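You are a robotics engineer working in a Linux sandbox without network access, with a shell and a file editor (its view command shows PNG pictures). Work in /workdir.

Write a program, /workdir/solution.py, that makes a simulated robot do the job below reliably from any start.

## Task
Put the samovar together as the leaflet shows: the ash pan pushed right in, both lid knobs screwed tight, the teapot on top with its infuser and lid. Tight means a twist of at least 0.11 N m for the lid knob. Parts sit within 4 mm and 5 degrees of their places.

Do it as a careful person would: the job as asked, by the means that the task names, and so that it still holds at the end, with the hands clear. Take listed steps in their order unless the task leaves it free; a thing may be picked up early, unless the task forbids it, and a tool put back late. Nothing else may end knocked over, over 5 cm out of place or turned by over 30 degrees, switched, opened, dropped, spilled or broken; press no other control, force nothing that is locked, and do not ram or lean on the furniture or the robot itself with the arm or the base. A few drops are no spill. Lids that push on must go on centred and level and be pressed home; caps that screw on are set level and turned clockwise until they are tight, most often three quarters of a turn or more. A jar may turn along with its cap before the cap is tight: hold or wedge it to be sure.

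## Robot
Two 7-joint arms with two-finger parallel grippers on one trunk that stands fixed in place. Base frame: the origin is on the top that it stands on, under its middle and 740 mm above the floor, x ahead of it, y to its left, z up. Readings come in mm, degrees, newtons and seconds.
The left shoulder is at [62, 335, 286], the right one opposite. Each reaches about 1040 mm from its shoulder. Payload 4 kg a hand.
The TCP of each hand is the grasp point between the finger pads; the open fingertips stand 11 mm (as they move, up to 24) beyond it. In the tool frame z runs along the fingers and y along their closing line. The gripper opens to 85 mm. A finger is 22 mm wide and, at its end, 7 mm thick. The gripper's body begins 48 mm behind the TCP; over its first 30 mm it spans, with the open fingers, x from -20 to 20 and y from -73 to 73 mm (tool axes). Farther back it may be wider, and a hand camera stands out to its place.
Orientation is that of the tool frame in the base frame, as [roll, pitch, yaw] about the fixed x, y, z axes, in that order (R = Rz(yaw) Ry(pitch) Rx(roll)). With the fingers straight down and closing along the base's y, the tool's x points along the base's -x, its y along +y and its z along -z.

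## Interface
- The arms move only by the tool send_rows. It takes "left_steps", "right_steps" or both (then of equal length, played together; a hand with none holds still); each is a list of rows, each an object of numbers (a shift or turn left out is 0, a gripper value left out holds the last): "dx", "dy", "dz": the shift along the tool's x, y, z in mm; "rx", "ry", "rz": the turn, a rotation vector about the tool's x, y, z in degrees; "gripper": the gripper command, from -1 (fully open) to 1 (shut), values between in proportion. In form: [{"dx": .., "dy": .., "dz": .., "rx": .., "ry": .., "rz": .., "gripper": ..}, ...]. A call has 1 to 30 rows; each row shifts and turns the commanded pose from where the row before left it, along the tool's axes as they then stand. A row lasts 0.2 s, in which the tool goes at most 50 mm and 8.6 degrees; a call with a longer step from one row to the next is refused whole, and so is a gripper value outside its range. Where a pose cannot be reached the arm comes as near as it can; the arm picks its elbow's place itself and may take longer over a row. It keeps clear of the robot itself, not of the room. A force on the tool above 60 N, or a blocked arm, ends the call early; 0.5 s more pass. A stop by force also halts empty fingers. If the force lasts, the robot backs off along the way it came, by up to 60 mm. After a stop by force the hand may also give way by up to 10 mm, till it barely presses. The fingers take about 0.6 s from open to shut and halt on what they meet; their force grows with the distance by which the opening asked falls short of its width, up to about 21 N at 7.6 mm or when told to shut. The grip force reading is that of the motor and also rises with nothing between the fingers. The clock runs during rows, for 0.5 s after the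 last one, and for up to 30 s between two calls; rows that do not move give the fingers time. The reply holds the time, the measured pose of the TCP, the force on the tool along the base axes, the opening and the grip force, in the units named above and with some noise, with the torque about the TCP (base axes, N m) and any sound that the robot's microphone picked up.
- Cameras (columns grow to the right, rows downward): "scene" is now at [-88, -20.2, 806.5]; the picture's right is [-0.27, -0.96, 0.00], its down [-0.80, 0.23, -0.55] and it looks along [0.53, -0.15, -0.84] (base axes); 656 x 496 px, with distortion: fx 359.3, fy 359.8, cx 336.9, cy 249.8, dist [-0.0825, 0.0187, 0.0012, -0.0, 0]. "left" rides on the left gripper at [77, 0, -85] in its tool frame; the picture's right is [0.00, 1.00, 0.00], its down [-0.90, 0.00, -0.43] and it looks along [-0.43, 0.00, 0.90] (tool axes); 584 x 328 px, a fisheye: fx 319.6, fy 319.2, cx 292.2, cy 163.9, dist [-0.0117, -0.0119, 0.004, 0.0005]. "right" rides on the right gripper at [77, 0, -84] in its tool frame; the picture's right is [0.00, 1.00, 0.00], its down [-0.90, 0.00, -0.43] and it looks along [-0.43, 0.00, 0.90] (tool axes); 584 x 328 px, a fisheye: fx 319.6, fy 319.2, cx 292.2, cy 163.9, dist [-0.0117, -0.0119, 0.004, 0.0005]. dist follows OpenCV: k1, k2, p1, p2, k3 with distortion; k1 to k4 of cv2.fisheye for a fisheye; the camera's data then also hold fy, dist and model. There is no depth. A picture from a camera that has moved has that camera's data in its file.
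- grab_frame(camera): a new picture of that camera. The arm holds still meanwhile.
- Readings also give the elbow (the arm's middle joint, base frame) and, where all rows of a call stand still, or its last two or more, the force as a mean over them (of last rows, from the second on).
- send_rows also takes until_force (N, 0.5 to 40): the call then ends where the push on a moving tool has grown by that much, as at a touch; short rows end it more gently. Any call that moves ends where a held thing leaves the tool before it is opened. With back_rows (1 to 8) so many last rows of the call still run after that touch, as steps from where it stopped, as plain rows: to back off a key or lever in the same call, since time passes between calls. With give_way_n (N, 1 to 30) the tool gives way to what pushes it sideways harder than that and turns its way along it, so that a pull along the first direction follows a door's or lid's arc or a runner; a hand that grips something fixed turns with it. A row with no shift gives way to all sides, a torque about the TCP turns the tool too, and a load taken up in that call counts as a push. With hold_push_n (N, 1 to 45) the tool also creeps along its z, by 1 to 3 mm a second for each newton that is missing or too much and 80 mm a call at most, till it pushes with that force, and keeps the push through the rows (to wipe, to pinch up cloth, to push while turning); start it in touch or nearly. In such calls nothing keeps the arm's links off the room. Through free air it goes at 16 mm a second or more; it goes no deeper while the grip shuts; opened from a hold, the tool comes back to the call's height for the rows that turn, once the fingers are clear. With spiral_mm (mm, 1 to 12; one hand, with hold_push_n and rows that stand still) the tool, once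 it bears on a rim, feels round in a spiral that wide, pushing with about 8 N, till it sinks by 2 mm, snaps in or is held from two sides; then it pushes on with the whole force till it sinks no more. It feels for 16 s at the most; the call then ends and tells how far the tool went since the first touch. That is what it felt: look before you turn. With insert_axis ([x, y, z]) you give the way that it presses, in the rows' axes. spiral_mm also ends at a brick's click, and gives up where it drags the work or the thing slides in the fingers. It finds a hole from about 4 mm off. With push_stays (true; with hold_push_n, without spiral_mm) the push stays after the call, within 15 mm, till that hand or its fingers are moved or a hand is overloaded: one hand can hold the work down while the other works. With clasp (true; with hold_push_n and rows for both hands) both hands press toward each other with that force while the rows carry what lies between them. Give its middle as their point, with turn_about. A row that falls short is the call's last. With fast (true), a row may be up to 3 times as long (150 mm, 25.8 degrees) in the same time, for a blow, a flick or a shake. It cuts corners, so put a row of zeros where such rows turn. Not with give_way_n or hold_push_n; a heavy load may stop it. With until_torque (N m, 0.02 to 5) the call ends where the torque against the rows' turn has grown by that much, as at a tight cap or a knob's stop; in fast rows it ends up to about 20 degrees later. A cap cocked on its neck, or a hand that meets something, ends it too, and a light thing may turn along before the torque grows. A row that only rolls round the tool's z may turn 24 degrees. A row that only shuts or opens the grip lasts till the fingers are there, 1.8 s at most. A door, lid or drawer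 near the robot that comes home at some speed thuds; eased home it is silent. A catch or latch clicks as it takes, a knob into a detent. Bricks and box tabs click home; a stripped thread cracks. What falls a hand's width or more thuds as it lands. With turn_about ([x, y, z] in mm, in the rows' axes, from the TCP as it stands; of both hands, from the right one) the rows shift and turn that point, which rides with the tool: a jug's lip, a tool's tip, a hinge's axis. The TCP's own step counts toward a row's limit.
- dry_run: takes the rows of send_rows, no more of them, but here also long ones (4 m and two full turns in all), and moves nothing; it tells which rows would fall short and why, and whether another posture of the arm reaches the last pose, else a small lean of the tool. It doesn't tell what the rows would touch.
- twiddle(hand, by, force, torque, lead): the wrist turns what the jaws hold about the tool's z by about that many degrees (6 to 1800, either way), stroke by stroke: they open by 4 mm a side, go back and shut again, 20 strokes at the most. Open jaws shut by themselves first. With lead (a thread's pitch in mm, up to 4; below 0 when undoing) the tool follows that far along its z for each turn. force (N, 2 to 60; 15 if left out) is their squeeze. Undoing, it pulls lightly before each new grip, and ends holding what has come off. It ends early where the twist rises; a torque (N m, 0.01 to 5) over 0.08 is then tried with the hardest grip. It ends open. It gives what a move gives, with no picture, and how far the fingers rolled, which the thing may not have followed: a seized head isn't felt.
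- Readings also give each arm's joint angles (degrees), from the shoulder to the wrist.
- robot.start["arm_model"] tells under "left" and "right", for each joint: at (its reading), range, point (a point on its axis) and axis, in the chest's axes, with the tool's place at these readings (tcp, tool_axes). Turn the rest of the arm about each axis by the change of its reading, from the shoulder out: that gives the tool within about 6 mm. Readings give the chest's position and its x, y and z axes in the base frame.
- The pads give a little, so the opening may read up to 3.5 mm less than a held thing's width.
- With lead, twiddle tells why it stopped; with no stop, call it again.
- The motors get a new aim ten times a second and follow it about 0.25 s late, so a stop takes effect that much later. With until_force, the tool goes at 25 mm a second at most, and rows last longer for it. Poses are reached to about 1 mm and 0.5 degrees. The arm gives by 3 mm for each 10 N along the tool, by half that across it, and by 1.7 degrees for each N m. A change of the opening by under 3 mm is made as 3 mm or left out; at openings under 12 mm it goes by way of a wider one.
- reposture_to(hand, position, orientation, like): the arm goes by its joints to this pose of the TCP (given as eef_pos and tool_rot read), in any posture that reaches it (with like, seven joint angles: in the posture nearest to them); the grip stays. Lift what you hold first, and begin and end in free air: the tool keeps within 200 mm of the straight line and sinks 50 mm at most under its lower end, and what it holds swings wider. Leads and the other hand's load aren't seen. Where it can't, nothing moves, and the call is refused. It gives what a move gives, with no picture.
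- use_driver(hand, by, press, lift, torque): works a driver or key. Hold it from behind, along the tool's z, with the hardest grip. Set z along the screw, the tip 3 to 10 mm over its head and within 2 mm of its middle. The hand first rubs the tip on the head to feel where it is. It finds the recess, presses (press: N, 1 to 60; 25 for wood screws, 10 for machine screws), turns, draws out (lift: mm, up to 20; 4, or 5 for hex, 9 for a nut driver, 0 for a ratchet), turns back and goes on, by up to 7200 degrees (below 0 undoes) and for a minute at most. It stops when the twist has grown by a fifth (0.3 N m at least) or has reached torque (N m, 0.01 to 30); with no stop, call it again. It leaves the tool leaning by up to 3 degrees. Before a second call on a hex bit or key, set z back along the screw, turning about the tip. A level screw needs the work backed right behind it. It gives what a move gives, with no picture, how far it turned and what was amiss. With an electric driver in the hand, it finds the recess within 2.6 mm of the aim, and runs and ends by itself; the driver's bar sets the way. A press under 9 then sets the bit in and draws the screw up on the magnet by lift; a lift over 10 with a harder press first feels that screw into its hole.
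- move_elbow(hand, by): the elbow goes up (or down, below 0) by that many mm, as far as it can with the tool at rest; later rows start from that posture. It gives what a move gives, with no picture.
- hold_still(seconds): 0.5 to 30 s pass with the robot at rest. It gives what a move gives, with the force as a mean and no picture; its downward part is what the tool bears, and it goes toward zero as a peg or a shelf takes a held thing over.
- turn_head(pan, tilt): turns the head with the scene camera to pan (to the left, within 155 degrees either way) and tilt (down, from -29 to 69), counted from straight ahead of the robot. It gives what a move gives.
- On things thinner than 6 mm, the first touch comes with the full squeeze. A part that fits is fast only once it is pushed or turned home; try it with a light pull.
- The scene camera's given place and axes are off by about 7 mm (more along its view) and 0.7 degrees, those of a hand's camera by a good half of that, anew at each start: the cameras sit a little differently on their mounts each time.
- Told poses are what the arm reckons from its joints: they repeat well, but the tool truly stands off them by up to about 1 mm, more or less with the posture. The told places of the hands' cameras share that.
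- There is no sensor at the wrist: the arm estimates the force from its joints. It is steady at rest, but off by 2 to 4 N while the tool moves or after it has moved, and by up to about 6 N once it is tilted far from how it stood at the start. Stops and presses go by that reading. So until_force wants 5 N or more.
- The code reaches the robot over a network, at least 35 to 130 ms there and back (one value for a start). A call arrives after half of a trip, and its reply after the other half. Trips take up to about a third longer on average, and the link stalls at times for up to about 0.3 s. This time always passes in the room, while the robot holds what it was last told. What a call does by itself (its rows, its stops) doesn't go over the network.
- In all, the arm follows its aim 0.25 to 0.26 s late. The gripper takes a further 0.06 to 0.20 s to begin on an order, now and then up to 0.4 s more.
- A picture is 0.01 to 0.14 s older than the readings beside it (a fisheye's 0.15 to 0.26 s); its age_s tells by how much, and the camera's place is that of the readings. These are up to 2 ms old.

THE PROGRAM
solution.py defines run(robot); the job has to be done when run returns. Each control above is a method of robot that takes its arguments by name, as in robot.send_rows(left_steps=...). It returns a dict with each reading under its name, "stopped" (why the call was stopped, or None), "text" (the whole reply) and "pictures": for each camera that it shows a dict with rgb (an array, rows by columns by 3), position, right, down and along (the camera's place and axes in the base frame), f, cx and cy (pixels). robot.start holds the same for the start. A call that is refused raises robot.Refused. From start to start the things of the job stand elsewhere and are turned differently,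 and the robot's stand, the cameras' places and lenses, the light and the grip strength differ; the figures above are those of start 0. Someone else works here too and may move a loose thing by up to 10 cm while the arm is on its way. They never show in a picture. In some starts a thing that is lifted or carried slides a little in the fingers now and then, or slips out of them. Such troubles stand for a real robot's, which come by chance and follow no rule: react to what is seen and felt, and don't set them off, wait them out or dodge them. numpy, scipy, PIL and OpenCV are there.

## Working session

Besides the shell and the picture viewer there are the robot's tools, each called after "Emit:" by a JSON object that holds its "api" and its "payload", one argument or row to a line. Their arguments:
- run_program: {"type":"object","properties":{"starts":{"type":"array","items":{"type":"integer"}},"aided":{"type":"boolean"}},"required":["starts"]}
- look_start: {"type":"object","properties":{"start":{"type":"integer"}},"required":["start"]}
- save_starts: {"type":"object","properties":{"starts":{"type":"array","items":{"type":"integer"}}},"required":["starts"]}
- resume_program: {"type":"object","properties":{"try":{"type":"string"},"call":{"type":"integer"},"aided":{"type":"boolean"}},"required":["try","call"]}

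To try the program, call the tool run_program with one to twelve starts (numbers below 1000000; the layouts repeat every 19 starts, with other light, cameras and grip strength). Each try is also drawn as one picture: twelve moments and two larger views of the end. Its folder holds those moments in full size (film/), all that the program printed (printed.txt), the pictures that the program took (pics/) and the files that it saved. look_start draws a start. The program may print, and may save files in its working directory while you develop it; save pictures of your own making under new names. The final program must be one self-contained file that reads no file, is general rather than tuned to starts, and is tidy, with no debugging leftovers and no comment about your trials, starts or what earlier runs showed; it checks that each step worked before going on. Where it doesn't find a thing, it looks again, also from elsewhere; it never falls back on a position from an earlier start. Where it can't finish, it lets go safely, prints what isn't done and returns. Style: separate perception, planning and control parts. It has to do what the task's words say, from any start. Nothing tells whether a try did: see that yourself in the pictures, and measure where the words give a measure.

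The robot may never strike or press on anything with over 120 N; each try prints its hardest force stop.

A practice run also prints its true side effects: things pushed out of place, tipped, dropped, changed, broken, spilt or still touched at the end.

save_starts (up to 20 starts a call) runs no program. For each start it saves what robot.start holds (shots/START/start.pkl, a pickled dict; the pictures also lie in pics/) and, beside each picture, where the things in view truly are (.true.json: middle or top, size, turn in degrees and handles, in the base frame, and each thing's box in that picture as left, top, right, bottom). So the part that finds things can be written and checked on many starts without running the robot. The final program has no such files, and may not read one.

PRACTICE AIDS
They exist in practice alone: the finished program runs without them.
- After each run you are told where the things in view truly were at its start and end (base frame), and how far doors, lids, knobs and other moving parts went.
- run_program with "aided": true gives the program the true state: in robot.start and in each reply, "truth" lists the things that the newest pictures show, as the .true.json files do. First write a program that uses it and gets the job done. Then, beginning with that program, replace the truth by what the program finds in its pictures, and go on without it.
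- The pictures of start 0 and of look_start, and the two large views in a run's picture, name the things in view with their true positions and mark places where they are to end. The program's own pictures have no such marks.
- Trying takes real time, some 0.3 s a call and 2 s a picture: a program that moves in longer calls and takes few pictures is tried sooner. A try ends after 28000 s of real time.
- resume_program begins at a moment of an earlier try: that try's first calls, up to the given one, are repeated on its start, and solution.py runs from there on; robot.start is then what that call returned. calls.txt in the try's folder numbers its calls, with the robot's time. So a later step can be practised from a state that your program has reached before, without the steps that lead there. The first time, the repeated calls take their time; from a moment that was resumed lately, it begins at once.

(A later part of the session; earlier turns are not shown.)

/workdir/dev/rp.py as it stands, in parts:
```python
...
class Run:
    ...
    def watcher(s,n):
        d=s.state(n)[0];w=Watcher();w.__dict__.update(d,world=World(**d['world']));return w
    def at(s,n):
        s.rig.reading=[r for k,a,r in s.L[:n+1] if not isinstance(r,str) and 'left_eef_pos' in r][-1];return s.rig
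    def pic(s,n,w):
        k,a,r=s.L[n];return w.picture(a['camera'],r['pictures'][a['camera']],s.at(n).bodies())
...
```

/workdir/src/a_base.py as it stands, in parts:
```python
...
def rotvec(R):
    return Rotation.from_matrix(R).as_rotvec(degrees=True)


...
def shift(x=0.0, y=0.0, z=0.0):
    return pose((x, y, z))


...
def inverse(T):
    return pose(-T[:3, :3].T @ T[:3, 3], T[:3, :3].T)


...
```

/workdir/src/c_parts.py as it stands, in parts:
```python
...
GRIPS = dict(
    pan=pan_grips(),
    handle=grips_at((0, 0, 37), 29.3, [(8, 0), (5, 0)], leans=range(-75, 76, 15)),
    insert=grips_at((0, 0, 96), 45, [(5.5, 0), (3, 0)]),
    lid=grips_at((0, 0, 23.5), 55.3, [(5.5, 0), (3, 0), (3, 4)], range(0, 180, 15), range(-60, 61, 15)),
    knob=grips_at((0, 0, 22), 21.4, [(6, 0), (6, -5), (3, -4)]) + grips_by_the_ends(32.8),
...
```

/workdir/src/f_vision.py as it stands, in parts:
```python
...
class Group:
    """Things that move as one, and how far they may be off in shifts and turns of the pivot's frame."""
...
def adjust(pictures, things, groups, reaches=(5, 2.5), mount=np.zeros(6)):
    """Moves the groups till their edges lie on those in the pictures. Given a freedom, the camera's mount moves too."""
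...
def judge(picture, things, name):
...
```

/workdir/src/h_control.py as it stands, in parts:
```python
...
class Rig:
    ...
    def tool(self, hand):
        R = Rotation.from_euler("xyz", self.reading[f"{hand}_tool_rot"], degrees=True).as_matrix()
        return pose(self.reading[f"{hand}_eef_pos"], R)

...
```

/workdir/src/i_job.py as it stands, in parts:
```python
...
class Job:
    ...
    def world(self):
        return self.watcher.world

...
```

```bash
cd /workdir; sed -n 250,500p src/i_job.py; cat dev/harness.py dev/rp.py dev/build.py dev/vt.py dev/ed.py
```

```text
        if load.grip.blind:
            return
        first = load.taken if load.seemed is None else load.seemed
        seems = self.watcher.in_fingers(picture, load.name, tool, load.held @ inverse(load.taken) @ first)
        if seems is not None:
            slid = self.watcher.apart(picture, load.name, tool @ first, tool @ seems) > 2.0
            load.held = seems @ inverse(first) @ load.taken if slid else load.taken
            self.world.things[load.name] = tool @ load.held

    def tool_for(self, goal):
        """The tool's pose, near its present one, that brings the part in the fingers to a goal."""
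        load = self.load
        return nearest_alike(kind_of(load.name), goal, self.rig.tool(self.hand) @ load.held) @ inverse(load.held)

    def let_go(self):
        """Opens the fingers and backs off; returns two pictures of the part."""
        rig, hand, load = self.rig, self.hand, self.load
        self.world.things[load.name] = rig.tool(hand) @ load.held
        self.load, self.way_out = None, [rig.tool(hand) @ shift(z=-HOVER)]
        rig.open_to(hand, load.grip.spread)
        require(rig.line(hand, rig.aims[hand] @ shift(z=-28), 10))
        pictures = [self.look()]
        self.back_out()
        return pictures + [self.look()]

    def put_down(self, stance):
        """Sets the part in the fingers down on the table."""
        rig, hand, load = self.rig, self.hand, self.load
        goal = stance.T @ inverse(load.grip.T)
        self.travel(stance.q)
        self.check_load(self.look())
        T = self.tool_for(goal)
        self.way_out = [moved(T, LIFT * Z)]
        require(rig.line(hand, moved(T, 10 * Z)))
        rig.feel(hand, moved(T, -6 * Z), 1.5, 6, 10)
        pictures = self.let_go()
        self.world.things[load.name] = pose([*self.world.things[load.name][:2, 3], goal[2, 3]], goal[:3, :3])
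        self.watcher.fallen.add(kind_of(load.name))
        self.watcher.measure(pictures, load.name)

    def aim_at(self, seat):
        """Looks at the part in the fingers and at its seat; returns the tool's pose that seats it."""
        mouth = seat.place - np.multiply(seat.way, seat.depth * (seat.way[2] < 0))
        self.watch_samovar(self.hand, apply(self.world.things["boiler"], mouth))
        return self.tool_for(self.world.goal(seat))

    def insert(self, seat, T):
        """Feels the part into its seat, trying a little aside when it bears too early."""
        rig, hand = self.rig, self.hand
        for dx, dy in POKES:
            aim = moved(T, (dx, dy, 0))
            stages = [(seat.depth + 3, 4)] + [(seat.depth - 6, 1.5), (4, 4.5)] * (seat.depth > 15) + [(-5, 1.5)]
            any(rig.feel(hand, moved(aim, height * Z), step, 6, seat.slack - height) for height, step in stages)
            if rig.tool(hand)[2, 3] - T[2, 3] < seat.slack:
                return
            require(rig.line(hand, moved(rig.aims[hand], max(3, T[2, 3] + seat.depth + 3 - rig.tool(hand)[2, 3]) * Z), 10))
        raise Trouble(f"the {seat.name} does not go in")

    def screw_on(self):
        rig, hand = self.rig, self.hand
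        for _ in range(4):
            if rig.twiddle(hand, by=1080, torque=TIGHT, lead=1.0, force=20):
                return
        raise Trouble("the knob does not get tight")

    def hold_rim(self, hand, stance):
        rig = self.rig
        rig.open_to(hand, RIM[0].spread)
        self.travel(stance.q, hand)
        self.watch_samovar(hand, stance.T[:3, 3])
        T = self.world.things["boiler"] @ stance.on_boiler
        if gap(T, stance.T)[0] > 20:
            raise Trouble("the samovar stands elsewhere")
        self.at_rim = hand
        require(rig.line(hand, T @ shift(z=-45)) or rig.feel(hand, T))
        rig.open_to(hand, 0)
        if abs(rig.opening(hand) - RIM[0].width) > 4:
            raise Trouble("the fingers missed the boiler's rim")

    def release_rim(self):
        hand, self.at_rim = self.at_rim, None
        if hand:
            self.rig.open_to(hand, RIM[0].spread)
            self.rig.line(hand, self.rig.aims[hand] @ shift(z=-HOVER))

    def shunt(self, hand, stance, course):
        """Slides the boiler over the table by its rim."""
        self.use(hand)
        self.hold_rim(hand, stance)
        start = self.world.things["boiler"]
        any(self.rig.line(hand, start @ inverse(course[0]) @ T @ stance.on_boiler, 4, until_force=20) for T in course[1:])
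        self.world.things["boiler"] = upright(self.rig.tool(hand) @ inverse(stance.on_boiler), 0.0)
        self.release_rim()
        self.watcher.lose("boiler")

    def enter_slot(self, seat, T):
        """Feels the pan's nose into the slot, trying higher and lower when it bears on the front."""
        rig, hand, way = self.rig, self.hand, self.world.goal(seat)[:3, 1]
        for lift in (0.5, 4, 8, -3, 12):
            require(rig.line(hand, moved(T, lift * Z - (seat.depth + 4) * way), 5))
            rig.line(hand, moved(T, lift * Z - (seat.depth - 9) * way), 1.5, until_force=5)
            depth = seat.depth - (T - rig.tool(hand))[:3, 3] @ way
            if depth > 3.2:
                return
            require(rig.line(hand, moved(rig.aims[hand], -6 * way), 5))
        raise Trouble("the pan does not find its slot")

    def push_pan(self, seat, T):
        """Pushes the pan towards the tool pose T till it stops; returns how far short of home that was."""
        rig, hand, way = self.rig, self.hand, self.world.goal(seat)[:3, 1]
        rim = rig.tool(self.at_rim)
        for short, step, force in ((45, 2.5, 30), (25, 4, 15), (6, 4, 12), (-25, 1.5, 7)):
            home = moved(T, (rig.tool(self.at_rim) - rim)[:3, 3] @ way * way)
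            if (home - rig.aims[hand])[:3, 3] @ way > short and rig.line(hand, moved(home, -short * way), step, until_force=force):
                break
        self.world.things["boiler"] = moved(self.world.things["boiler"], (rig.tool(self.at_rim) - rim)[:3, 3] @ way * way)
        rig.line(hand, rig.tool(hand))
        return (self.tool_for(self.world.goal(seat)) - rig.tool(hand))[:3, 3] @ way

    def fit_pan(self, stance, seat):
        """Pushes the pan into its slot while the other hand holds the boiler."""
        rig, hand = self.rig, self.hand
        self.hold_rim(other(hand), stance.brace)
        self.way_out.append(moved(self.tool_for(self.world.goal(seat)), -(seat.depth + 10) * self.world.goal(seat)[:3, 1]))
        require(rig.line(hand, self.way_out[-1], 10))
        T = self.aim_at(seat)
        self.enter_slot(seat, T)
        if self.push_pan(seat, T) > 15:
            raise Trouble("the pan sticks")
        pictures = self.let_go()
        self.release_rim()
        return pictures

    def lower_in(self, T, seat):
        """Lowers a part on to its seat; a knob is screwed tight there."""
        rig, hand, knob = self.rig, self.hand, kind_of(seat.name) == "knob"
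        if knob:
            require(rig.line(hand, moved(T, (seat.depth + 15) * Z)))
            self.roll_to(-150 * rig.arms[hand].clockwise)
            T = self.tool_for(self.world.goal(seat))
        require(rig.feel(hand, moved(T, (seat.depth + 6) * Z)))
        self.insert(seat, self.aim_at(seat))
        if knob:
            self.screw_on()
        return self.let_go()

    def fit_in(self, stance, seat):
        kind = kind_of(seat.name)
        self.travel(stance.q)
        self.way_out = [self.rig.aims[self.hand]]
        T = self.aim_at(seat)
        if gap(T, stance.T)[0] > 40:
            raise Trouble("the samovar stands elsewhere")
        pictures = self.fit_pan(stance, seat) if kind == "pan" else self.lower_in(T, seat)
        self.watcher.follow_samovar(pictures[-1], self.world.goal(seat)[:3, 3])
        if not self.watcher.inspect(pictures, seat.name):
            self.watcher.lose(seat.name, fell=True)
            raise Trouble(f"the {seat.name} is not on its seat")
        goal = self.world.goal(seat)
        seen = nearest_alike(kind, self.world.things[seat.name], goal)
        distance, angle = gap(seen, goal)
        if distance > 3.5 or angle > 4.5:
            raise Trouble(f"the {seat.name} sits {distance:.0f} mm and {angle:.0f} degrees off")
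        self.world.things[seat.name] = upright(seen, goal[2, 3])
        self.world.fitted.append(seat.name)

    def recover(self):
        """Gets the working hand back to free air and empties it."""
        rig, hand, load = self.rig, self.hand, self.load
        if load and rig.opening(hand) < 5:
            self.world.things[load.name] = resting(kind_of(load.name), (0, 0), *rig.tool(hand)[:2, 3])
            self.watcher.lose(load.name, fell=True)
            self.load = None
        self.back_out()
        self.release_rim()
        if "boiler" in self.watcher.lost:
            self.find_samovar()
        if self.load:
            self.use(hand)
            load.grip = replace(load.grip, T=inverse(load.held))
            stance = self.planner.set_down(self.world, load.name, hand, load.grip, rig.posture(hand))
            if not stance:
                raise Trouble(f"there is no place to put the {load.name} down")
            self.put_down(stance)

    def advance(self, seat):
        """Does one transfer towards getting a part on its seat."""
        watcher, name = self.watcher, seat.name
        watcher.review(self.look("scene"))
        for each in watcher.missing():
            self.search(each, 12 if each == name else 2)
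        if name in watcher.missing():
            watcher.lose(name, fell=True)
            raise Trouble(f"the {name} is nowhere to be seen")
        question = self.world, seat, self.rig.postures()
        if name == "pan" and not self.planner.seat_is_free(self.world, seat, 88):
            shunt = self.planner.shunt(*question, 72)
            if shunt:
                return self.shunt(*shunt)
        plan = self.planner.next_transfer(*question) or self.planner.make_way(*question)
        if not plan:
            raise Trouble(f"there is no way to bring the {name} to its seat")
        self.take(plan)
        if plan.seated:
            self.fit_in(plan.place, seat)
        else:
            self.put_down(plan.place)

    def fit(self, seat):
        for _ in range(10):
            if seat.name in self.world.fitted:
                return
            try:
                self.recover()
                self.advance(seat)
            except Trouble as trouble:
                print(f"{seat.name}: {trouble}")
        raise Trouble(f"the {seat.name} could not be fitted")

    def assemble(self):
        self.survey()
        for seat in SEATS:
            self.fit(seat)
        self.use(other(self.hand))


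def run(robot):
    job = Job(robot)
    try:
        job.assemble()
    except Trouble as trouble:
        print(trouble)
    undone = [seat.name for seat in SEATS if seat.name not in job.world.fitted]
    print("Not done: " + ", ".join(undone) if undone else "The samovar is assembled.")
# tracing + recording of all robot replies (for offline replay)
import pickle,time,json,warnings,numpy as np,traceback,sys,zlib
np.set_printoptions(suppress=True,linewidth=220,precision=2)
NAMES={'samovar boiler':'boiler','ash pan':'pan','tap handle':'handle','charcoal insert':'insert','boiler lid':'lid','teapot ring':'ring','enamel teapot':'teapot','tea infuser':'infuser','teapot lid':'potlid','lid knob':'knob','small parts block':'block','samovar leaflet':'leaflet'}
class Rec:
    def __init__(s,robot,record):
        s.r=robot;s.start=robot.start;s.Refused=robot.Refused;s.f=open('rec.pkl','wb') if record else None;s.n=0;s.truth=robot.start.get('truth');s.put(('start',{},robot.start))
    def put(s,x):
        if s.f: pickle.dump(x,s.f);s.f.flush()
    def __getattr__(s,k):
        def f(**a):
            s.n+=1
            try: r=getattr(s.r,k)(**a)
            except s.Refused as e: s.put((k,a,str(e)));raise
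            s.put((k,a,r))
            if k=='grab_frame': s.truth=r.get('truth')
            return r
        return f
def wrap(G,opts,record=True):
    g=type('G',(),{})();g.__dict__=G;run0=G['run'];S={}
    def P(*a): print('[%d t%.0f c%.0f]'%(S['rec'].n,S['job'].rig.reading['time_s'],time.process_time()-S['c0']),*a,flush=True)
    def after(cls,name,fn):
        f=getattr(cls,name)
        def w(self,*a,**k):
            r=f(self,*a,**k)
            try: fn(self,r,*a,**k)
            except Exception: traceback.print_exc(file=sys.stdout)
            return r
        setattr(cls,name,w)
    def before(cls,name,fn):
        f=getattr(cls,name)
        def w(self,*a,**k):
            fn(self,*a,**k);return f(self,*a,**k)
        setattr(cls,name,w)
    def vec(T): return np.r_[T[:3,3],g.rotvec(T[:3,:3])]
    def tr(name,T=None):
        t=S['rec'].truth;w=S['job'].world
        if not t or (T is None and name not in w.things): return ''
        T=w.things[name] if T is None else T;k=g.kind_of(name);c=g.apply(T,g.SHAPES[k].centre)
        L=[x for x in t if NAMES.get(x['name'])==k]
        if not L: return ''
        x=min(L,key=lambda x:np.linalg.norm(c-x['centre']))
        return '<%s est-true %s yaw %s tilt %.1f/%s>'%(name,(c-x['centre']).round(1),'%.1f'%g.wrap(g.heading(T[:3,0])-x['yaw'],360/g.REPEATS[k]) if g.REPEATS[k]<24 else '-',g.angle_between(T[:3,2],g.Z),x['tilt'])
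    G['P'],G['tr'],G['S']=P,tr,S
    before(g.Job,'__init__',lambda j,r:S.update(job=j))
    def mv(rig,r,hand,aim,control,args):
        T=rig.tool(hand);rd=rig.reading;guard='until_force' in args or 'until_torque' in args
        q=np.array(args['like']) if 'like' in args else None
        if r or guard or rd.get('heard') or (q is not None and np.abs(rig.posture(hand)-q).max()>8):
            P('   ',control[:4],hand,'at',T[:3,3].round(1),'err',(T[:3,3]-aim[:3,3]).round(1),'F',rig.force(hand),'op',rig.opening(hand),rd.get('heard') or '',(r or '')[:70],'' if q is None else (q.round(),rig.posture(hand).round()))
    after(g.Rig,'move',mv)
    after(g.Rig,'twiddle',lambda rig,r,hand,**k:P('    twiddle',rig.tool(hand)[:3,3],rig.posture(hand).round(),{k:v for k,v in rig.reading.items() if not k.startswith(('left','right','chest','text','pictures','truth','head '))}))
    W=g.Watcher
    after(W,'read_room',lambda w,r,p:P('room',w.world.table[1]*2,'drawings %.1f'%w.drawings,w.world.things['leaflet'][:2,3].round(),tr('leaflet'),tr('boiler')))
    after(W,'calibrate_hand',lambda w,r,p:P('mount',p[0].camera,vec(w.mounts[p[0].camera]),[round(g.judge(x,w.world.things,'boiler').quality,2) for x in p],tr('boiler')))
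    after(W,'calibrate_head',lambda w,r,p:P('mount scene',vec(w.mounts['scene'])))
    def rv0(w,p,*a): S['old']=dict(w.world.things)
    def rv(w,r,p,*a):
        ch=['%s %s'%(n,'new' if n not in S['old'] else '%.0f'%np.linalg.norm(g.apply(S['old'][n],g.SHAPES[g.kind_of(n)].centre)-w.world.middle(n))) for n,T in w.world.things.items() if n not in S['old'] or np.linalg.norm(g.apply(S['old'][n],g.SHAPES[g.kind_of(n)].centre)-w.world.middle(n))>6]
        if ch or w.missing(): P('  review',p.camera,'changed',ch,'missing',w.missing())
    before(W,'review',rv0);after(W,'review',rv)
    def qs(w,ps,n): return ' '.join('%.2f/%.2f/%.2f'%(v.share,v.edges,v.colours) for v in (g.judge(p,w.world.things,n) for p in ps))
    after(W,'measure',lambda w,r,ps,n:P('  measure',n,w.world.middle(n).round(1),qs(w,ps,n),tr(n)))
    def ins(w,r,ps,n):
        seat=[s for s in g.SEATS if s.name==n][0];goal=w.world.goal(seat);T=g.nearest_alike(g.kind_of(n),w.world.things[n],goal)
        P('  inspect',n,r,'off',vec(g.inverse(goal)@T),qs(w,ps,n),tr(n))
    after(W,'inspect',ins)
    def fs0(w,*a,**k): S['b']=w.world.things['boiler']
    before(W,'follow_samovar',fs0)
    after(W,'follow_samovar',lambda w,r,p,f=None,**k:P('  samovar moved',vec(g.inverse(S['b'])@w.world.things['boiler'])[[0,1,5]],qs(w,[p],'lid' if 'lid' in w.world.fitted else 'boiler'),tr('boiler')))
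    def inf(w,r,p,n,tool,held):
        if r is None: P('  in fingers',n,'unseen',tr(n));return
        l=S['job'].load;s=g.shift(z=15);v=g.judge(p,{**w.world.things,n:tool@r},n)
        P('  in fingers',n,vec(g.inverse(s)@r@g.inverse(l.taken)@s),'px %.2f'%w.apart(p,n,tool@(l.taken if l.seemed is None else l.seemed),tool@r),'%.2f/%.2f/%.2f'%(v.share,v.edges,v.colours),'op',S['job'].rig.opening(S['job'].hand),tr(n,tool@l.taken))
    after(W,'in_fingers',inf)
    before(g.Job,'take',lambda j,t:P('TAKE',t.name,t.hand,'seat' if t.seated else 'table %s'%t.place.T[:2,3].round(),'lean',t.grip.lean,'w',t.grip.width,'cost %.0f'%t.cost,t.pick.q.round(),t.place.q.round()))
    before(g.Job,'look_at',lambda j,p,*a:P('LOOK AT',p))
    after(g.Job,'insert',lambda j,r,seat,T:P('  inserted',seat.name,'short %.1f'%(j.rig.tool(j.hand)[2,3]-T[2,3])))
    after(g.Job,'push_pan',lambda j,r,*a:P('  pan short %.1f'%r))
    before(g.Job,'shunt',lambda j,h,st,c:P('SHUNT',h,vec(g.inverse(c[0])@c[-1])))
    def dump(j,seat):
        P('STATE',seat.name);w=j.watcher;pickle.dump((dict(w.__dict__,world=w.world.__dict__),j.planner.parks,j.hand),open('state%d.pkl'%S['rec'].n,'wb'))
    before(g.Job,'advance',dump)
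    def restore(path):
        def survey(j):
            d,j.planner.parks,j.hand=pickle.load(open(path,'rb'));j.watcher.__dict__.update(d,world=g.World(**d['world']))
        g.Job.survey=survey
    G['restore']=restore
    after(W,'sight_samovar',lambda w,r,p:P('  sight samovar',p.camera,r,qs(w,[p],'lid' if 'lid' in w.world.fitted else 'boiler'),tr('boiler')))
    def run(robot):
        warnings.simplefilter('ignore');S['c0']=time.process_time();S['rec']=Rec(robot,record);t0=time.time()
        for o in opts: exec(open(o).read() if o.endswith('.py') else o,G)
        try: run0(S['rec'])
        except Exception: traceback.print_exc(file=sys.stdout)
        P('END real %.0f s'%(time.time()-t0))
    return run
# helpers to rebuild pictures of a recorded run: R=Run('019'); w=R.watcher(n); p=R.pic(n,w)
import sys;sys.path[:0]=['/workdir/dev','/workdir/src']
from vt import *
from i_job import *
from replay import records
import glob,re
class Run:
    def __init__(s,d):
        s.d=glob.glob('/workdir/runs/%s*'%d)[0];s.L=list(records(d));s.rig=Rig(type('R',(),{'start':s.L[0][2]}))
    def state(s,n):
        k=max(k for k in (int(re.findall(r'state(\d+)',f)[0]) for f in glob.glob(s.d+'/state*.pkl')) if k<=n)
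        return pickle.load(open(s.d+'/state%d.pkl'%k,'rb'))
    def watcher(s,n):
        d=s.state(n)[0];w=Watcher();w.__dict__.update(d,world=World(**d['world']));return w
    def at(s,n):
        s.rig.reading=[r for k,a,r in s.L[:n+1] if not isinstance(r,str) and 'left_eef_pos' in r][-1];return s.rig
    def pic(s,n,w):
        k,a,r=s.L[n];return w.picture(a['camera'],r['pictures'][a['camera']],s.at(n).bodies())
    def truth(s,n,name): return [t for t in s.L[n][2]['truth'] if NAMES.get(t['name'])==name]
    def frames(s,cam=None): return [i for i,(k,a,r) in enumerate(s.L) if k=='grab_frame' and cam in(None,a['camera'])]
# build.py [dev]  -> solution.py ; with 'dev' appends the tracing harness
import sys,glob
parts=[]
for f in sorted(glob.glob('/workdir/src/[a-z]_*.py')):
    parts.append(''.join(l for l in open(f) if not l.rstrip().endswith('# DEV')).strip('\n'))
s='\n\n\n'.join(parts)+'\n'
if len(sys.argv)>1:
    s+="\n\nimport sys\nsys.path.insert(0,'/workdir/dev')\nimport harness\nrun=harness.wrap(globals(),%r)\n"%(sys.argv[2:],)
open('/workdir/solution.py','w').write(s);print(len(s.splitlines()),'lines')
# vision test helpers
from tw import *
from f_vision import *
import warnings;warnings.simplefilter('ignore')
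np.set_printoptions(suppress=True,linewidth=200,precision=2)
tabs=pickle.load(open('/workdir/dev/tables.pkl','rb'))
def start(s): return pickle.load(open(f'/workdir/shots/{s}/start.pkl','rb'))
def masked(cam,data,A,q,op,tool=None,mount=np.eye(4)):
    p=Picture(cam,data,mount)
    for h in HANDS:
        b=A[h].balls(q[h],op[h])
        if h==cam:
            p.hide_balls(b[:14]);p.range[p.outline_of(fingers_shape(op[h]),tool if tool is not None else A[h].tool_pose(q[h]),5)]=0
        else: p.hide_balls(b)
    return p
def start_pic(s,cam):
    st=start(s);A=arms_of(st)
    return masked(cam,st['pictures'][cam],A,{h:np.array(st[h+'_joint angles']) for h in HANDS},{h:85. for h in HANDS})
def overlay(p,things,names=None,sc=2,col=(0,255,0)):
    im=cv2.resize((255*p.rgb[...,::-1]**.8).astype(np.uint8),None,fx=sc,fy=sc,interpolation=cv2.INTER_CUBIC)
    im[cv2.resize(p.open.astype(np.uint8),None,fx=sc,fy=sc,interpolation=0)==0,0]=120
    for n in names or things:
        if n in('mast','wall','head'): continue
        e=Edges(p,things,n)
        for u,w in zip((e.pixels+.5)*sc-.5,e.worth): cv2.circle(im,(int(u[0]*16),int(u[1]*16)),10,col if w>.2 else (255,0,255),-1,cv2.LINE_AA,4)
    return im
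def crop(p,things,n,S=300,txt=''):
    sh=SHAPES[kind_of(n)];T=things[n];e=Edges(p,things,n)
    P=p.project(apply(T,sh.hull));c=(P.max(0)+P.min(0))/2;h=(P.max(0)-P.min(0)).max()*.6+4;sc=S/2/h
    M=np.array([[sc,0,S/2-sc*c[0]],[0,sc,S/2-sc*c[1]]])
    im=cv2.warpAffine((255*p.rgb[...,::-1]**.7).astype(np.uint8),M,(S,S),flags=cv2.INTER_CUBIC)
    for u,w in zip(e.pixels@M[:,:2].T+M[:,2],e.worth): cv2.circle(im,(int(u[0]*16),int(u[1]*16)),13,(0,255,0) if w>.2 else (255,0,255),-1,cv2.LINE_AA,4)
    for i,t in enumerate(txt.split('\n')): cv2.putText(im,t,(3,13+14*i),0,.45,(0,0,0),3);cv2.putText(im,t,(3,13+14*i),0,.45,(0,255,255),1)
    return im
def sheet(ims,cols,out='/tmp/m.png'):
    H=max(i.shape[0] for i in ims);W=max(i.shape[1] for i in ims)
    ims=[cv2.copyMakeBorder(i,0,H-i.shape[0],0,W-i.shape[1],0) for i in ims];ims=ims+[ims[0]*0]*(-len(ims)%cols)
    cv2.imwrite(out,np.vstack([np.hstack(ims[i:i+cols]) for i in range(0,len(ims),cols)]))
def sub(p,*pairs):
    p=p if p[0]=='/' else '/workdir/src/'+p;s=open(p).read()
    for a,b in pairs:
        assert s.count(a)==1,(s.count(a),a)
        s=s.replace(a,b)
    open(p,'w').write(s)
def cut(f,a,b,new):
    p='/workdir/src/'+f;s=open(p).read();i=s.index(a);j=s.index(b,i);open(p,'w').write(s[:i]+new+s[j:])
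```

```bash
cd /workdir; cat dev/replay.py; ls runs; grep -h "in fingers" runs/01[89]*/printed.txt | cut -c1-200
```

```text
# replay.py run_dir [opts]: feeds the recorded replies to the current source (open loop)
import sys,pickle,subprocess,glob
sys.path[:0]=['/workdir/dev','/workdir/src']
def records(d):
    f=open(glob.glob('/workdir/runs/%s*/rec.pkl'%d)[0],'rb')
    while True:
        try: yield pickle.load(f)
        except EOFError: return
class Fake:
    class Refused(Exception): pass
    def __init__(s,d): s.it=records(d);s.start=next(s.it)[2]
    def __getattr__(s,k):
        def f(**a):
            x=next(s.it,None)
            if x is None or x[0]!=k: raise SystemExit('diverged: %s vs %s'%(k,x and x[0]))
            if isinstance(x[2],str): raise s.Refused(x[2])
            return x[2]
        return f
def load(src=None):
    G={'__name__':'sol'};import types;m=types.ModuleType('sol');sys.modules['sol']=m;G=m.__dict__
    for f in [src] if src else sorted(glob.glob('/workdir/src/[a-z]_*.py')):
        t=''.join('\n' if l.rstrip().endswith('# DEV') else l for l in open(f)).split('\nimport sys\n')[0]
        exec(compile(t,f,'exec'),G)
    return G
if __name__=='__main__':
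    import harness
    harness.wrap(load(),sys.argv[2:],False)(Fake(sys.argv[1]))
002_start1
003_start5
004_start5
005_start17
006_start17
007_start9
008_start4
009_start4
010_start4
011_start4
012_start4
013_start2
013_start4
014_start2
015_start2
016_start2
017_start13
018_start11
018_start8
019_start11
[76 t166 c31]   in fingers handle [-0.39 -0.02  0.67  0.1  -2.68 -0.16] px 1.15 0.88/0.66/0.96 op 30.0 <handle est-true [-0.   1.  -0.9] yaw -0.6 tilt 0.0/1>
[81 t174 c32]   in fingers handle [-5.48 -0.1   6.71  0.13  1.78 -0.22] px 1.03 0.91/0.70/0.88 op 30.0 <handle est-true [ 0.4  0.3 -1. ] yaw -0.5 tilt 0.2/1>
[83 t175 c32]   in fingers handle [-2.9  -0.21  3.58  0.3   0.4  -0.13] px 0.78 0.91/0.74/0.87 op 30.0 <handle est-true [-0.3  0.6 -0.6] yaw -0.5 tilt 0.2/1>
[106 t207 c34]   in fingers insert [ 0.44 -0.3  -0.25 -0.21 -0.06 -0.  ] px 0.42 0.96/0.89/0.97 op 44.9 <insert est-true [-0.2 -0.8 -0. ] yaw - tilt 0.0/0>
[111 t213 c34]   in fingers insert [ 0.28 -0.21 -0.62 -0.2  -0.31 -0.  ] px 0.58 0.96/0.76/0.93 op 44.9 <insert est-true [-0.2 -0.3  0. ] yaw - tilt 0.2/0>
[113 t214 c34]   in fingers insert [ 0.4  -0.9   0.4  -0.14 -0.27 -0.  ] px 1.10 0.96/0.72/0.93 op 44.9 <insert est-true [ 0.8 -0.1  0.4] yaw - tilt 0.2/0>
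[136 t249 c37]   in fingers lid [-0.47  0.03  0.02 -0.08 -0.03  0.25] px 0.77 0.83/0.92/0.92 op 54.4 <lid est-true [-0.5  0.4 -0.3] yaw 0.8 tilt 0.0/0>
[142 t257 c37]   in fingers lid [-0.55  0.02  0.05  0.    0.04  0.58] px 0.20 0.83/0.84/0.85 op 54.4 <lid est-true [-0.8  0.4 -0.3] yaw 0.4 tilt 0.4/0>
[144 t259 c37]   in fingers lid [-0.16  0.24  0.3  -0.07 -0.05  0.6 ] px 0.66 0.84/0.77/0.82 op 54.4 <lid est-true [ 0.4  0.1 -0.7] yaw 0.4 tilt 0.2/0>
[167 t292 c40]   in fingers knob 1 [-1.16  0.19  2.92 -0.07 -2.07 -0.18] px 1.27 0.92/0.92/0.94 op 22.1 <knob 1 est-true [0.8 2.7 2.1] yaw - tilt 88.4/90>
[38 t111 c32]   in fingers pan [-0.05  0.09 -0.41 -0.28  0.08 -0.03] px 0.49 0.94/0.75/0.94 op 14.1 <pan est-true [ 0.8 -0.7 -0.1] yaw -0.2 tilt 0.0/0>
[42 t117 c32]   in fingers pan [ 0.39 -0.32 -0.29 -0.29  0.21 -0.06] px 1.26 0.94/0.77/0.94 op 14.1 <pan est-true [ 0.9 -0.4  0.2] yaw 0.1 tilt 0.1/0>
[61 t138 c34]   in fingers pan [ 0.27  0.01 -0.39  0.18 -0.29 -0.17] px 0.36 0.96/0.82/0.94 op 14.1 <pan est-true [-0.7 -0.3 -0.1] yaw 0.1 tilt 0.1/0>
[66 t144 c34]   in fingers pan [ 0.1  -0.2  -0.29  0.14 -0.39  0.06] px 0.30 0.97/0.80/0.95 op 14.1 <pan est-true [-0.5 -0.8 -0.5] yaw -0.0 tilt 0.2/0>
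[75 t159 c35]   in fingers pan [ 0.58  0.05 -0.8   0.11 -0.39 -0.07] px 0.30 0.96/0.84/0.95 op 14.1 <pan est-true [ 0.  -0.8 -0.5] yaw -0.2 tilt 0.1/0>
[93 t176 c38]   in fingers pan [ 0.72  0.08  0.12 -0.28 -0.53  0.33] px 1.24 0.95/0.85/0.94 op 14.1 <pan est-true [ 0.1 -1.3 -0.1] yaw -0.0 tilt 0.1/0>
[97 t180 c38]   in fingers pan [ 0.75 -0.31 -0.04 -0.24 -0.4   0.42] px 0.57 0.96/0.80/0.95 op 14.1 <pan est-true [-0.4 -1.6 -0.8] yaw 0.1 tilt 0.3/0>
[100 t183 c39]   in fingers pan [ 0.37 -0.07 -0.04 -0.32 -0.56  0.3 ] px 0.67 0.96/0.84/0.95 op 14.1 <pan est-true [ 0.1 -1.2  0. ] yaw 0.2 tilt 0.2/0>
[118 t199 c40]   in fingers pan [ 0.67 -0.21 -0.21 -0.11 -0.55  0.35] px 0.72 0.96/0.84/0.94 op 14.1 <pan est-true [-0.1 -0.9 -0.1] yaw 0.1 tilt 0.1/0>
[122 t203 c41]   in fingers pan [ 0.23 -0.22  0.04 -0.   -0.54  0.55] px 0.50 0.96/0.80/0.95 op 14.1 <pan est-true [ 0.2 -1.5  0.1] yaw 0.1 tilt 0.2/0>
[125 t206 c42]   in fingers pan [ 0.49 -0.31  0.19  0.   -0.57  0.37] px 0.31 0.96/0.85/0.96 op 14.1 <pan est-true [-0.2 -1.4 -0.3] yaw -0.2 tilt 0.1/0>
[143 t222 c43]   in fingers pan [ 0.68 -0.27  0.05  0.   -0.52  0.2 ] px 0.96 0.96/0.84/0.94 op 14.1 <pan est-true [ 0.5 -0.9 -0.1] yaw -0.0 tilt 0.2/0>
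[147 t226 c43]   in fingers pan [ 0.86 -0.47  0.25  0.19 -0.32  0.5 ] px 0.53 0.96/0.80/0.95 op 14.1 <pan est-true [ 0.8 -1.8 -0. ] yaw -0.0 tilt 0.2/0>
[150 t229 c44]   in fingers pan [ 0.98 -0.42  0.31  0.11 -0.44  0.33] px 0.69 0.96/0.85/0.96 op 14.1 <pan est-true [ 1.  -1.6 -0.6] yaw -0.0 tilt 0.2/0>
[168 t245 c46]   in fingers pan [ 0.65 -0.31 -0.08 -0.41 -0.57  0.21] px 0.81 0.96/0.84/0.95 op 14.1 <pan est-true [ 0.4 -1.2 -0.1] yaw 0.2 tilt 0.4/0>
[172 t249 c46]   in fingers pan [ 0.39 -0.33  0.32 -0.41 -0.68  0.34] px 0.30 0.96/0.80/0.94 op 14.1 <pan est-true [ 0.  -1.1  0.5] yaw 0.3 tilt 0.1/0>
[175 t252 c47]   in fingers pan [ 0.33 -0.22  0.05 -0.46 -0.78  0.1 ] px 0.50 0.96/0.85/0.96 op 14.1 <pan est-true [ 0.1 -1.   0.1] yaw 0.7 tilt 0.1/0>
[193 t268 c49]   in fingers pan [ 0.63  0.15 -0.09 -0.2  -0.32  0.32] px 1.06 0.94/0.83/0.92 op 14.1 <pan est-true [ 0.  -0.9 -0.1] yaw -0.1 tilt 0.1/0>
[197 t273 c49]   in fingers pan [ 0.61 -0.38 -0.08 -0.12 -0.42  0.34] px 0.88 0.96/0.80/0.94 op 14.1 <pan est-true [ 0.2 -1.3  0.1] yaw 0.0 tilt 0.1/0>
[200 t276 c50]   in fingers pan [ 0.8  -0.49  0.26 -0.23 -0.41  0.1 ] px 1.26 0.97/0.83/0.96 op 14.1 <pan est-true [ 0.9 -1.4  0.4] yaw 0.1 tilt 0.2/0>
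[14 t306 c16]   in fingers knob 1 [ 0.62 -0.14 -1.12  0.01  0.51  0.1 ] px 0.42 0.89/0.91/0.95 op 22.1 <knob 1 est-true [ 0.2  0.4 -0.7] yaw - tilt 90.5/90>
[18 t312 c16]   in fingers knob 1 [ 0.94  0.18 -1.06 -0.01  0.55  0.27] px 0.70 0.90/0.95/0.94 op 22.1 <knob 1 est-true [-0.   0.2 -1. ] yaw - tilt 89.8/89>
[36 t331 c17]   in fingers knob 1 [-0.47  0.04  1.37  0.01 -0.52  0.02] px 0.79 0.87/0.56/0.98 op 21.6 <knob 1 est-true [1.8 0.3 0.3] yaw - tilt 89.5/90>
[42 t345 c17]   in fingers knob 1 [-0.79 -0.14  1.81  0.11 -0.22  0.08] px 0.28 0.88/0.88/0.98 op 21.6 <knob 1 est-true [0.2 0.4 1.4] yaw - tilt 0.1/1>
[60 t363 c18]   in fingers knob 1 [-0.78 -0.03  0.32 -0.03 -1.35  0.  ] px 1.17 0.88/0.66/0.93 op 22.1 <knob 1 est-true [-0.   0.4 -0.6] yaw - tilt 0.1/0>
[65 t370 c18]   in fingers knob 1 [-0.04 -0.36 -0.74  0.05  0.47 -0.  ] px 0.87 0.89/0.86/0.80 op 22.1 <knob 1 est-true [-0.6  0.7 -0.2] yaw - tilt 0.3/0>
[69 t388 c19]   in fingers knob 1 [  5.42  -0.14  -6.57  -0.14 -18.19  -0.05] px 3.97 0.85/0.68/0.81 op 22.1 <knob 1 est-true [-0.6  0.7 -0.9] yaw - tilt 0.1/0>
[127 t463 c19]   in fingers knob 1 [-0.12  0.02  1.07  0.13 -9.26 -0.03] px 2.30 0.88/0.85/0.98 op 21.6 <knob 1 est-true [ 0.3  1.4 -0.4] yaw - tilt 16.8/6>
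[145 t480 c20]   in fingers knob 1 [-0.28  0.09  0.47 -0.05  1.3  -0.  ] px 0.38 0.86/0.68/0.97 op 21.6 <knob 1 est-true [ 0.2  0.4 -0.6] yaw - tilt 0.0/0>
[150 t487 c21]   in fingers knob 1 [ 1.34  0.26 -0.1  -0.21  0.69  0.  ] px 1.80 0.88/0.76/0.81 op 21.6 <knob 1 est-true [-0.6 -1.2 -0.1] yaw - tilt 0.2/1>
[154 t491 c21]   in fingers knob 1 [  5.76  -0.21  -6.67  -0.11 -19.11  -0.06] px 5.10 0.81/0.69/0.85 op 21.6 <knob 1 est-true [-0.5  0.4 -0.3] yaw - tilt 0.3/1>
[197 t540 c22]   in fingers knob 1 [ 0.52  0.2  -0.6   0.06  0.07 -0.06] px 0.29 0.87/0.92/0.97 op 21.6 <knob 1 est-true [-0.4  0.5 -0.8] yaw - tilt 20.3/20>
[215 t559 c22]   in fingers knob 1 [-0.32  0.02 -0.03  0.07  0.95 -0.  ] px 0.44 0.88/0.83/0.98 op 21.6 <knob 1 est-true [ 0.2  0.9 -0.6] yaw - tilt 0.1/0>
[220 t566 c22]   in fingers knob 1 [-0.22  0.16 -0.11 -0.15  0.29  0.  ] px 0.32 0.87/0.87/0.82 op 21.6 <knob 1 est-true [-0.3  1.   0.4] yaw - tilt 0.1/0>
[224 t572 c23]   in fingers knob 1 [  5.62  -0.21  -6.57   0.02 -19.51  -0.03] px 5.19 0.84/0.68/0.85 op 21.6 <knob 1 est-true [-0.8  0.9  0. ] yaw - tilt 0.1/0>
[270 t627 c23]   in fingers knob 1 [  4.97  -0.18  -6.     0.01 -17.2   -0.03] px 4.51 0.82/0.65/0.96 op 21.6 <knob 1 est-true [0.3 1.  0.3] yaw - tilt 20.4/20>
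[289 t646 c26]   in fingers knob 1 [-0.5   0.07  0.68  0.15  0.75 -0.  ] px 0.17 0.91/0.70/0.97 op 22.1 <knob 1 est-true [-0.3  0.4 -0.6] yaw - tilt 0.2/0>
[294 t654 c26]   in fingers knob 1 [ 0.02 -0.03  0.15 -0.    0.67 -0.  ] px 0.27 0.89/0.87/0.83 op 22.1 <knob 1 est-true [-0.2 -0.3 -0.1] yaw - tilt 0.3/0>
[298 t658 c26]   in fingers knob 1 [-0.15 -0.13  0.61  0.08  1.02 -0.  ] px 0.57 0.88/0.71/0.78 op 22.1 <knob 1 est-true [ 0.2 -0.1  0.5] yaw - tilt 0.2/0>
```

```bash
cd /workdir; grep -h -i "in fingers\|slip\|left the" runs/01[0-3]*start4/printed.txt runs/00[89]*/printed.txt | cut -c1-220 | head -30; cat > /tmp/t1.py <<'E'
from rp import *
R=Run('019')
for n0,ns in ((60,(65,69)),(145,(150,154)),(215,(220,224)),(289,(294,298))):
  for n in (n0,*ns):
    w=R.watcher(n);p=R.pic(n,w);tool=R.at(n).tool(p.camera)
    g=[g for g in GRIPS['knob'] if g.lean==0][0];held=inverse(g.T)
    th={**w.world.things,'knob 1':tool@held}
    out=[]
    v=judge(p,th,'knob 1');out.append('%.2f/%.2f'%(v.edges,v.colours))
    for reaches in ((2,),(3,2),(7,3,2)):
        t=adjust([p],th,[Group(['knob 1'],tool@shift(z=15),(4,.4,4,.5,8,.5))],reaches);v=judge(p,t,'knob 1')
        d=inverse(tool@shift(z=15))@t['knob 1']@inverse(held)@shift(z=15)
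        out.append('%.2f/%.2f %s'%(v.edges,v.colours,np.r_[d[[0,2],3],rotvec(d[:3,:3])[1]].round(1)))
    print(n,out)
E
cd dev; python3 /tmp/t1.py 2>&1 || PYTHONPATH=/workdir/dev python3 /tmp/t1.py
```

```text
[35 t113 c38]   in fingers pan [-1.79 -0.   -0.42 -0.03  2.25  0.02] px 3.15 0.31/0.70/0.83 op 14.0 <pan est-true [ 0.3 -0.9 -0.2] yaw 0.2 tilt 0.0/0>
[42 t130 c38]   in fingers pan [-0.1  -0.   -0.23 -0.05  0.2   0.04] px 2.78 0.32/0.78/0.83 op 14.0 <pan est-true [-0.8  1.1  0.2] yaw 0.1 tilt 0.1/0>
[44 t131 c38]   in fingers pan [ 0.16 -0.   -0.95 -0.07  0.73  0.06] px 2.40 0.31/0.75/0.72 op 14.0 <pan est-true [-1.1  1.  -0.7] yaw -0.2 tilt 2.0/2>
[50 t139 c39]   in fingers pan [ 0.28 -0.   -0.93 -0.09  0.13  0.08] px 2.90 0.30/0.77/0.84 op 14.0 <pan est-true [-1.4  1.2 -0.7] yaw 0.1 tilt 1.5/2>
[68 t163 c48]   in fingers pan [ 0.26  0.   -0.86 -0.   -0.   -0.  ] px 0.86 0.31/0.71/0.82 op 14.0 <pan est-true [-1.   0.4 -0.2] yaw -0.7 tilt 0.0/0>
[72 t168 c48]   in fingers pan [ 1.12 -0.   -2.49 -0.03  1.    0.01] px 0.67 0.30/0.77/0.84 op 14.0 <pan est-true [-0.6  0.8 -0.7] yaw -0.1 tilt 0.3/0>
[74 t169 c49]   in fingers pan [ 0.93 -0.   -1.89 -0.    1.1  -0.01] px 0.95 0.30/0.75/0.75 op 14.0 <pan est-true [-0.4  0.8  0.3] yaw -0.2 tilt 0.3/0>
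[80 t176 c49]   in fingers pan [ 2.47 -0.   -4.31 -0.    2.58 -0.02] px 1.81 0.30/0.71/0.81 op 14.0 <pan est-true [-0.5  0.6 -0.2] yaw -0.1 tilt 1.3/1>
[98 t195 c53]   in fingers pan [ 2.98  0.   -1.87 -0.01  0.16  0.02] px 2.41 0.31/0.66/0.76 op 14.0 <pan est-true [-2.5  2.6 -0.2] yaw -0.9 tilt 0.0/0>
[102 t200 c53]   in fingers pan [-2.93 -0.    2.69 -0.03  1.71  0.03] px 4.43 0.33/0.66/0.82 op 14.0 <pan est-true [-2.2  2.4  0.2] yaw -0.4 tilt 0.1/0>
[104 t201 c53]   in fingers pan [ 3.05  0.05 -1.58 -0.06  0.92  0.07] px 1.32 0.30/0.72/0.71 op 14.0 <pan est-true [-2.3  3.2  0.4] yaw -0.2 tilt 1.5/2>
[110 t209 c54]   in fingers pan [ 4.47 -0.01 -4.64 -0.08  2.63  0.07] px 1.83 0.31/0.70/0.79 op 14.0 <pan est-true [-2.3  2.5  0.1] yaw 0.1 tilt 0.8/1>
[128 t226 c55]   in fingers pan [ 2.18  0.   -2.31  0.03  0.17 -0.03] px 0.99 0.30/0.73/0.77 op 14.0 <pan est-true [-1.7  2.3 -0.2] yaw -0.2 tilt 0.0/0>
[131 t230 c55]     repo right at [480.9 111.1 105.8] err [ 1.4  0.5 -0.1] F [ 0.   1.9 -0.1] op 0.0  stopped (right hand): the held thing left the tool; the commanded pose (array([ 39.,  52.,  -0.,  65., -16.,  66., -76.
pan: stopped (right hand): the held thing left the tool; the commanded pose is now the measured one
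[152 t274 c70]   in fingers pan [ 1.26  0.   -1.84  0.01  1.32 -0.01] px 0.93 0.30/0.75/0.82 op 14.0 <pan est-true [ 0.4 -0.3  0.8] yaw 179.5 tilt 0.2/173>
[156 t279 c71]   in fingers pan [-9.29 -0.26  7.79  0.06  0.22  0.17] px 5.19 0.33/0.74/0.85 op 14.0 <pan est-true [ 0.7 -0.8  0.8] yaw 179.6 tilt 0.3/173>
[158 t280 c71]   in fingers pan [-10.05  -0.32   9.86   0.02   0.02   0.26] px 4.45 0.32/0.73/0.77 op 14.0 <pan est-true [ 0.5 -0.5  1. ] yaw 179.9 tilt 1.3/172>
[164 t289 c71]   in fingers pan [-10.25  -0.19  10.08   0.01  -0.4    0.19] px 4.42 0.33/0.72/0.85 op 14.0 <pan est-true [ 0.4 -0.6  0.6] yaw -179.9 tilt 1.2/172>
[188 t330 c90]   in fingers pan [-8.47 -0.22  7.12  0.03  0.02  0.16] px 4.57 0.31/0.67/0.90 op 14.0 <pan est-true [ 0.9 -0.8  0.8] yaw -180.0 tilt 0.1/173>
[192 t334 c90]   in fingers pan [-9.16 -0.13  8.35 -0.02  0.2   0.13] px 0.83 0.33/0.75/0.87 op 14.0 <pan est-true [ 0.5 -1.   1.1] yaw -180.0 tilt 0.2/173>
[194 t336 c90]   in fingers pan [-9.91 -0.04  8.68 -0.06  3.62  0.1 ] px 4.25 0.33/0.73/0.77 op 14.0 <pan est-true [ 0.9 -0.8  3.3] yaw -180.0 tilt 0.2/170>
[58 t154 c47]   in fingers pan [-2.39 -0.    3.46  0.02  1.68 -0.02] px 4.08 0.33/0.85/0.82 op 14.0 <pan est-true [ 0.  -0.1  3.4] yaw 0.0 tilt 0.1/4>
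[95 t197 c50]   in fingers pan [ 1.33  0.   -1.67  0.01  2.21 -0.01] px 2.55 0.30/0.84/0.86 op 14.0 <pan est-true [-1.3  0.4  0. ] yaw -0.1 tilt 0.3/0>
[134 t240 c53]   in fingers pan [ 1.19 -0.14  1.36 -0.01  1.62 -0.05] px 5.52 0.31/0.78/0.87 op 14.0 <pan est-true [-1.6  1.9  1.8] yaw -0.2 tilt 0.3/2>
[174 t286 c56]   in fingers pan [ 1.58 -0.   -2.08 -0.    2.44  0.  ] px 2.64 0.29/0.88/0.88 op 14.0 <pan est-true [-0.7  0.7  0.7] yaw 0.1 tilt 0.1/0>
[193 t307 c58]     send right at [579.4  97.  100.7] err [ 0.5 -0.4  0.3] F [ 1.6  0.9 -0.8] op 0.0  stopped in row 3 (right hand): the held thing left the tool; the comma 
pan: stopped in row 3 (right hand): the held thing left the tool; the commanded pose is now the measured one
[234 t375 c71]   in fingers pan [ 1.45  0.   -1.23  0.    2.05 -0.  ] px 2.96 0.29/0.84/0.84 op 14.0 <pan est-true [-0.6  0.  -0. ] yaw -0.2 tilt 0.1/0>
[258 t399 c74]   in fingers pan [ 1.91 -0.   -2.65 -0.    1.93  0.  ] px 1.63 0.29/0.89/0.81 op 14.0 <pan est-true [-0.9  0.8 -0.5] yaw 0.1 tilt 0.2/0>
Traceback (most recent call last):
  File "/tmp/t1.py", line 1, in <module>
    from rp import *
ModuleNotFoundError: No module named 'rp'Traceback (most recent call last):
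  File "/tmp/t1.py", line 1, in <module>
    from rp import *
  File "/workdir/dev/rp.py", line 3, in <module>
    from vt import *
  File "/workdir/dev/vt.py", line 2, in <module>
    from tw import *
  File "/workdir/dev/tw.py", line 4, in <module>
    from g_plan import *
  File "/workdir/src/g_plan.py", line 1, in <module>
    from d_body import *  # DEV
    ^^^^^^^^^^^^^^^^^^^^
  File "/workdir/src/d_body.py", line 1, in <module>
    from c_parts import *  # DEV
    ^^^^^^^^^^^^^^^^^^^^^
  File "/workdir/src/c_parts.py", line 1, in <module>
    from b_shape import *  # DEV
    ^^^^^^^^^^^^^^^^^^^^^
  File "/workdir/src/b_shape.py", line 1, in <module>
    from a_base import *  # DEV
    ^^^^^^^^^^^^^^^^^^^^
  File "/workdir/src/a_base.py", line 10, in <module>
    import cv2
ModuleNotFoundError: No module named 'cv2'
```

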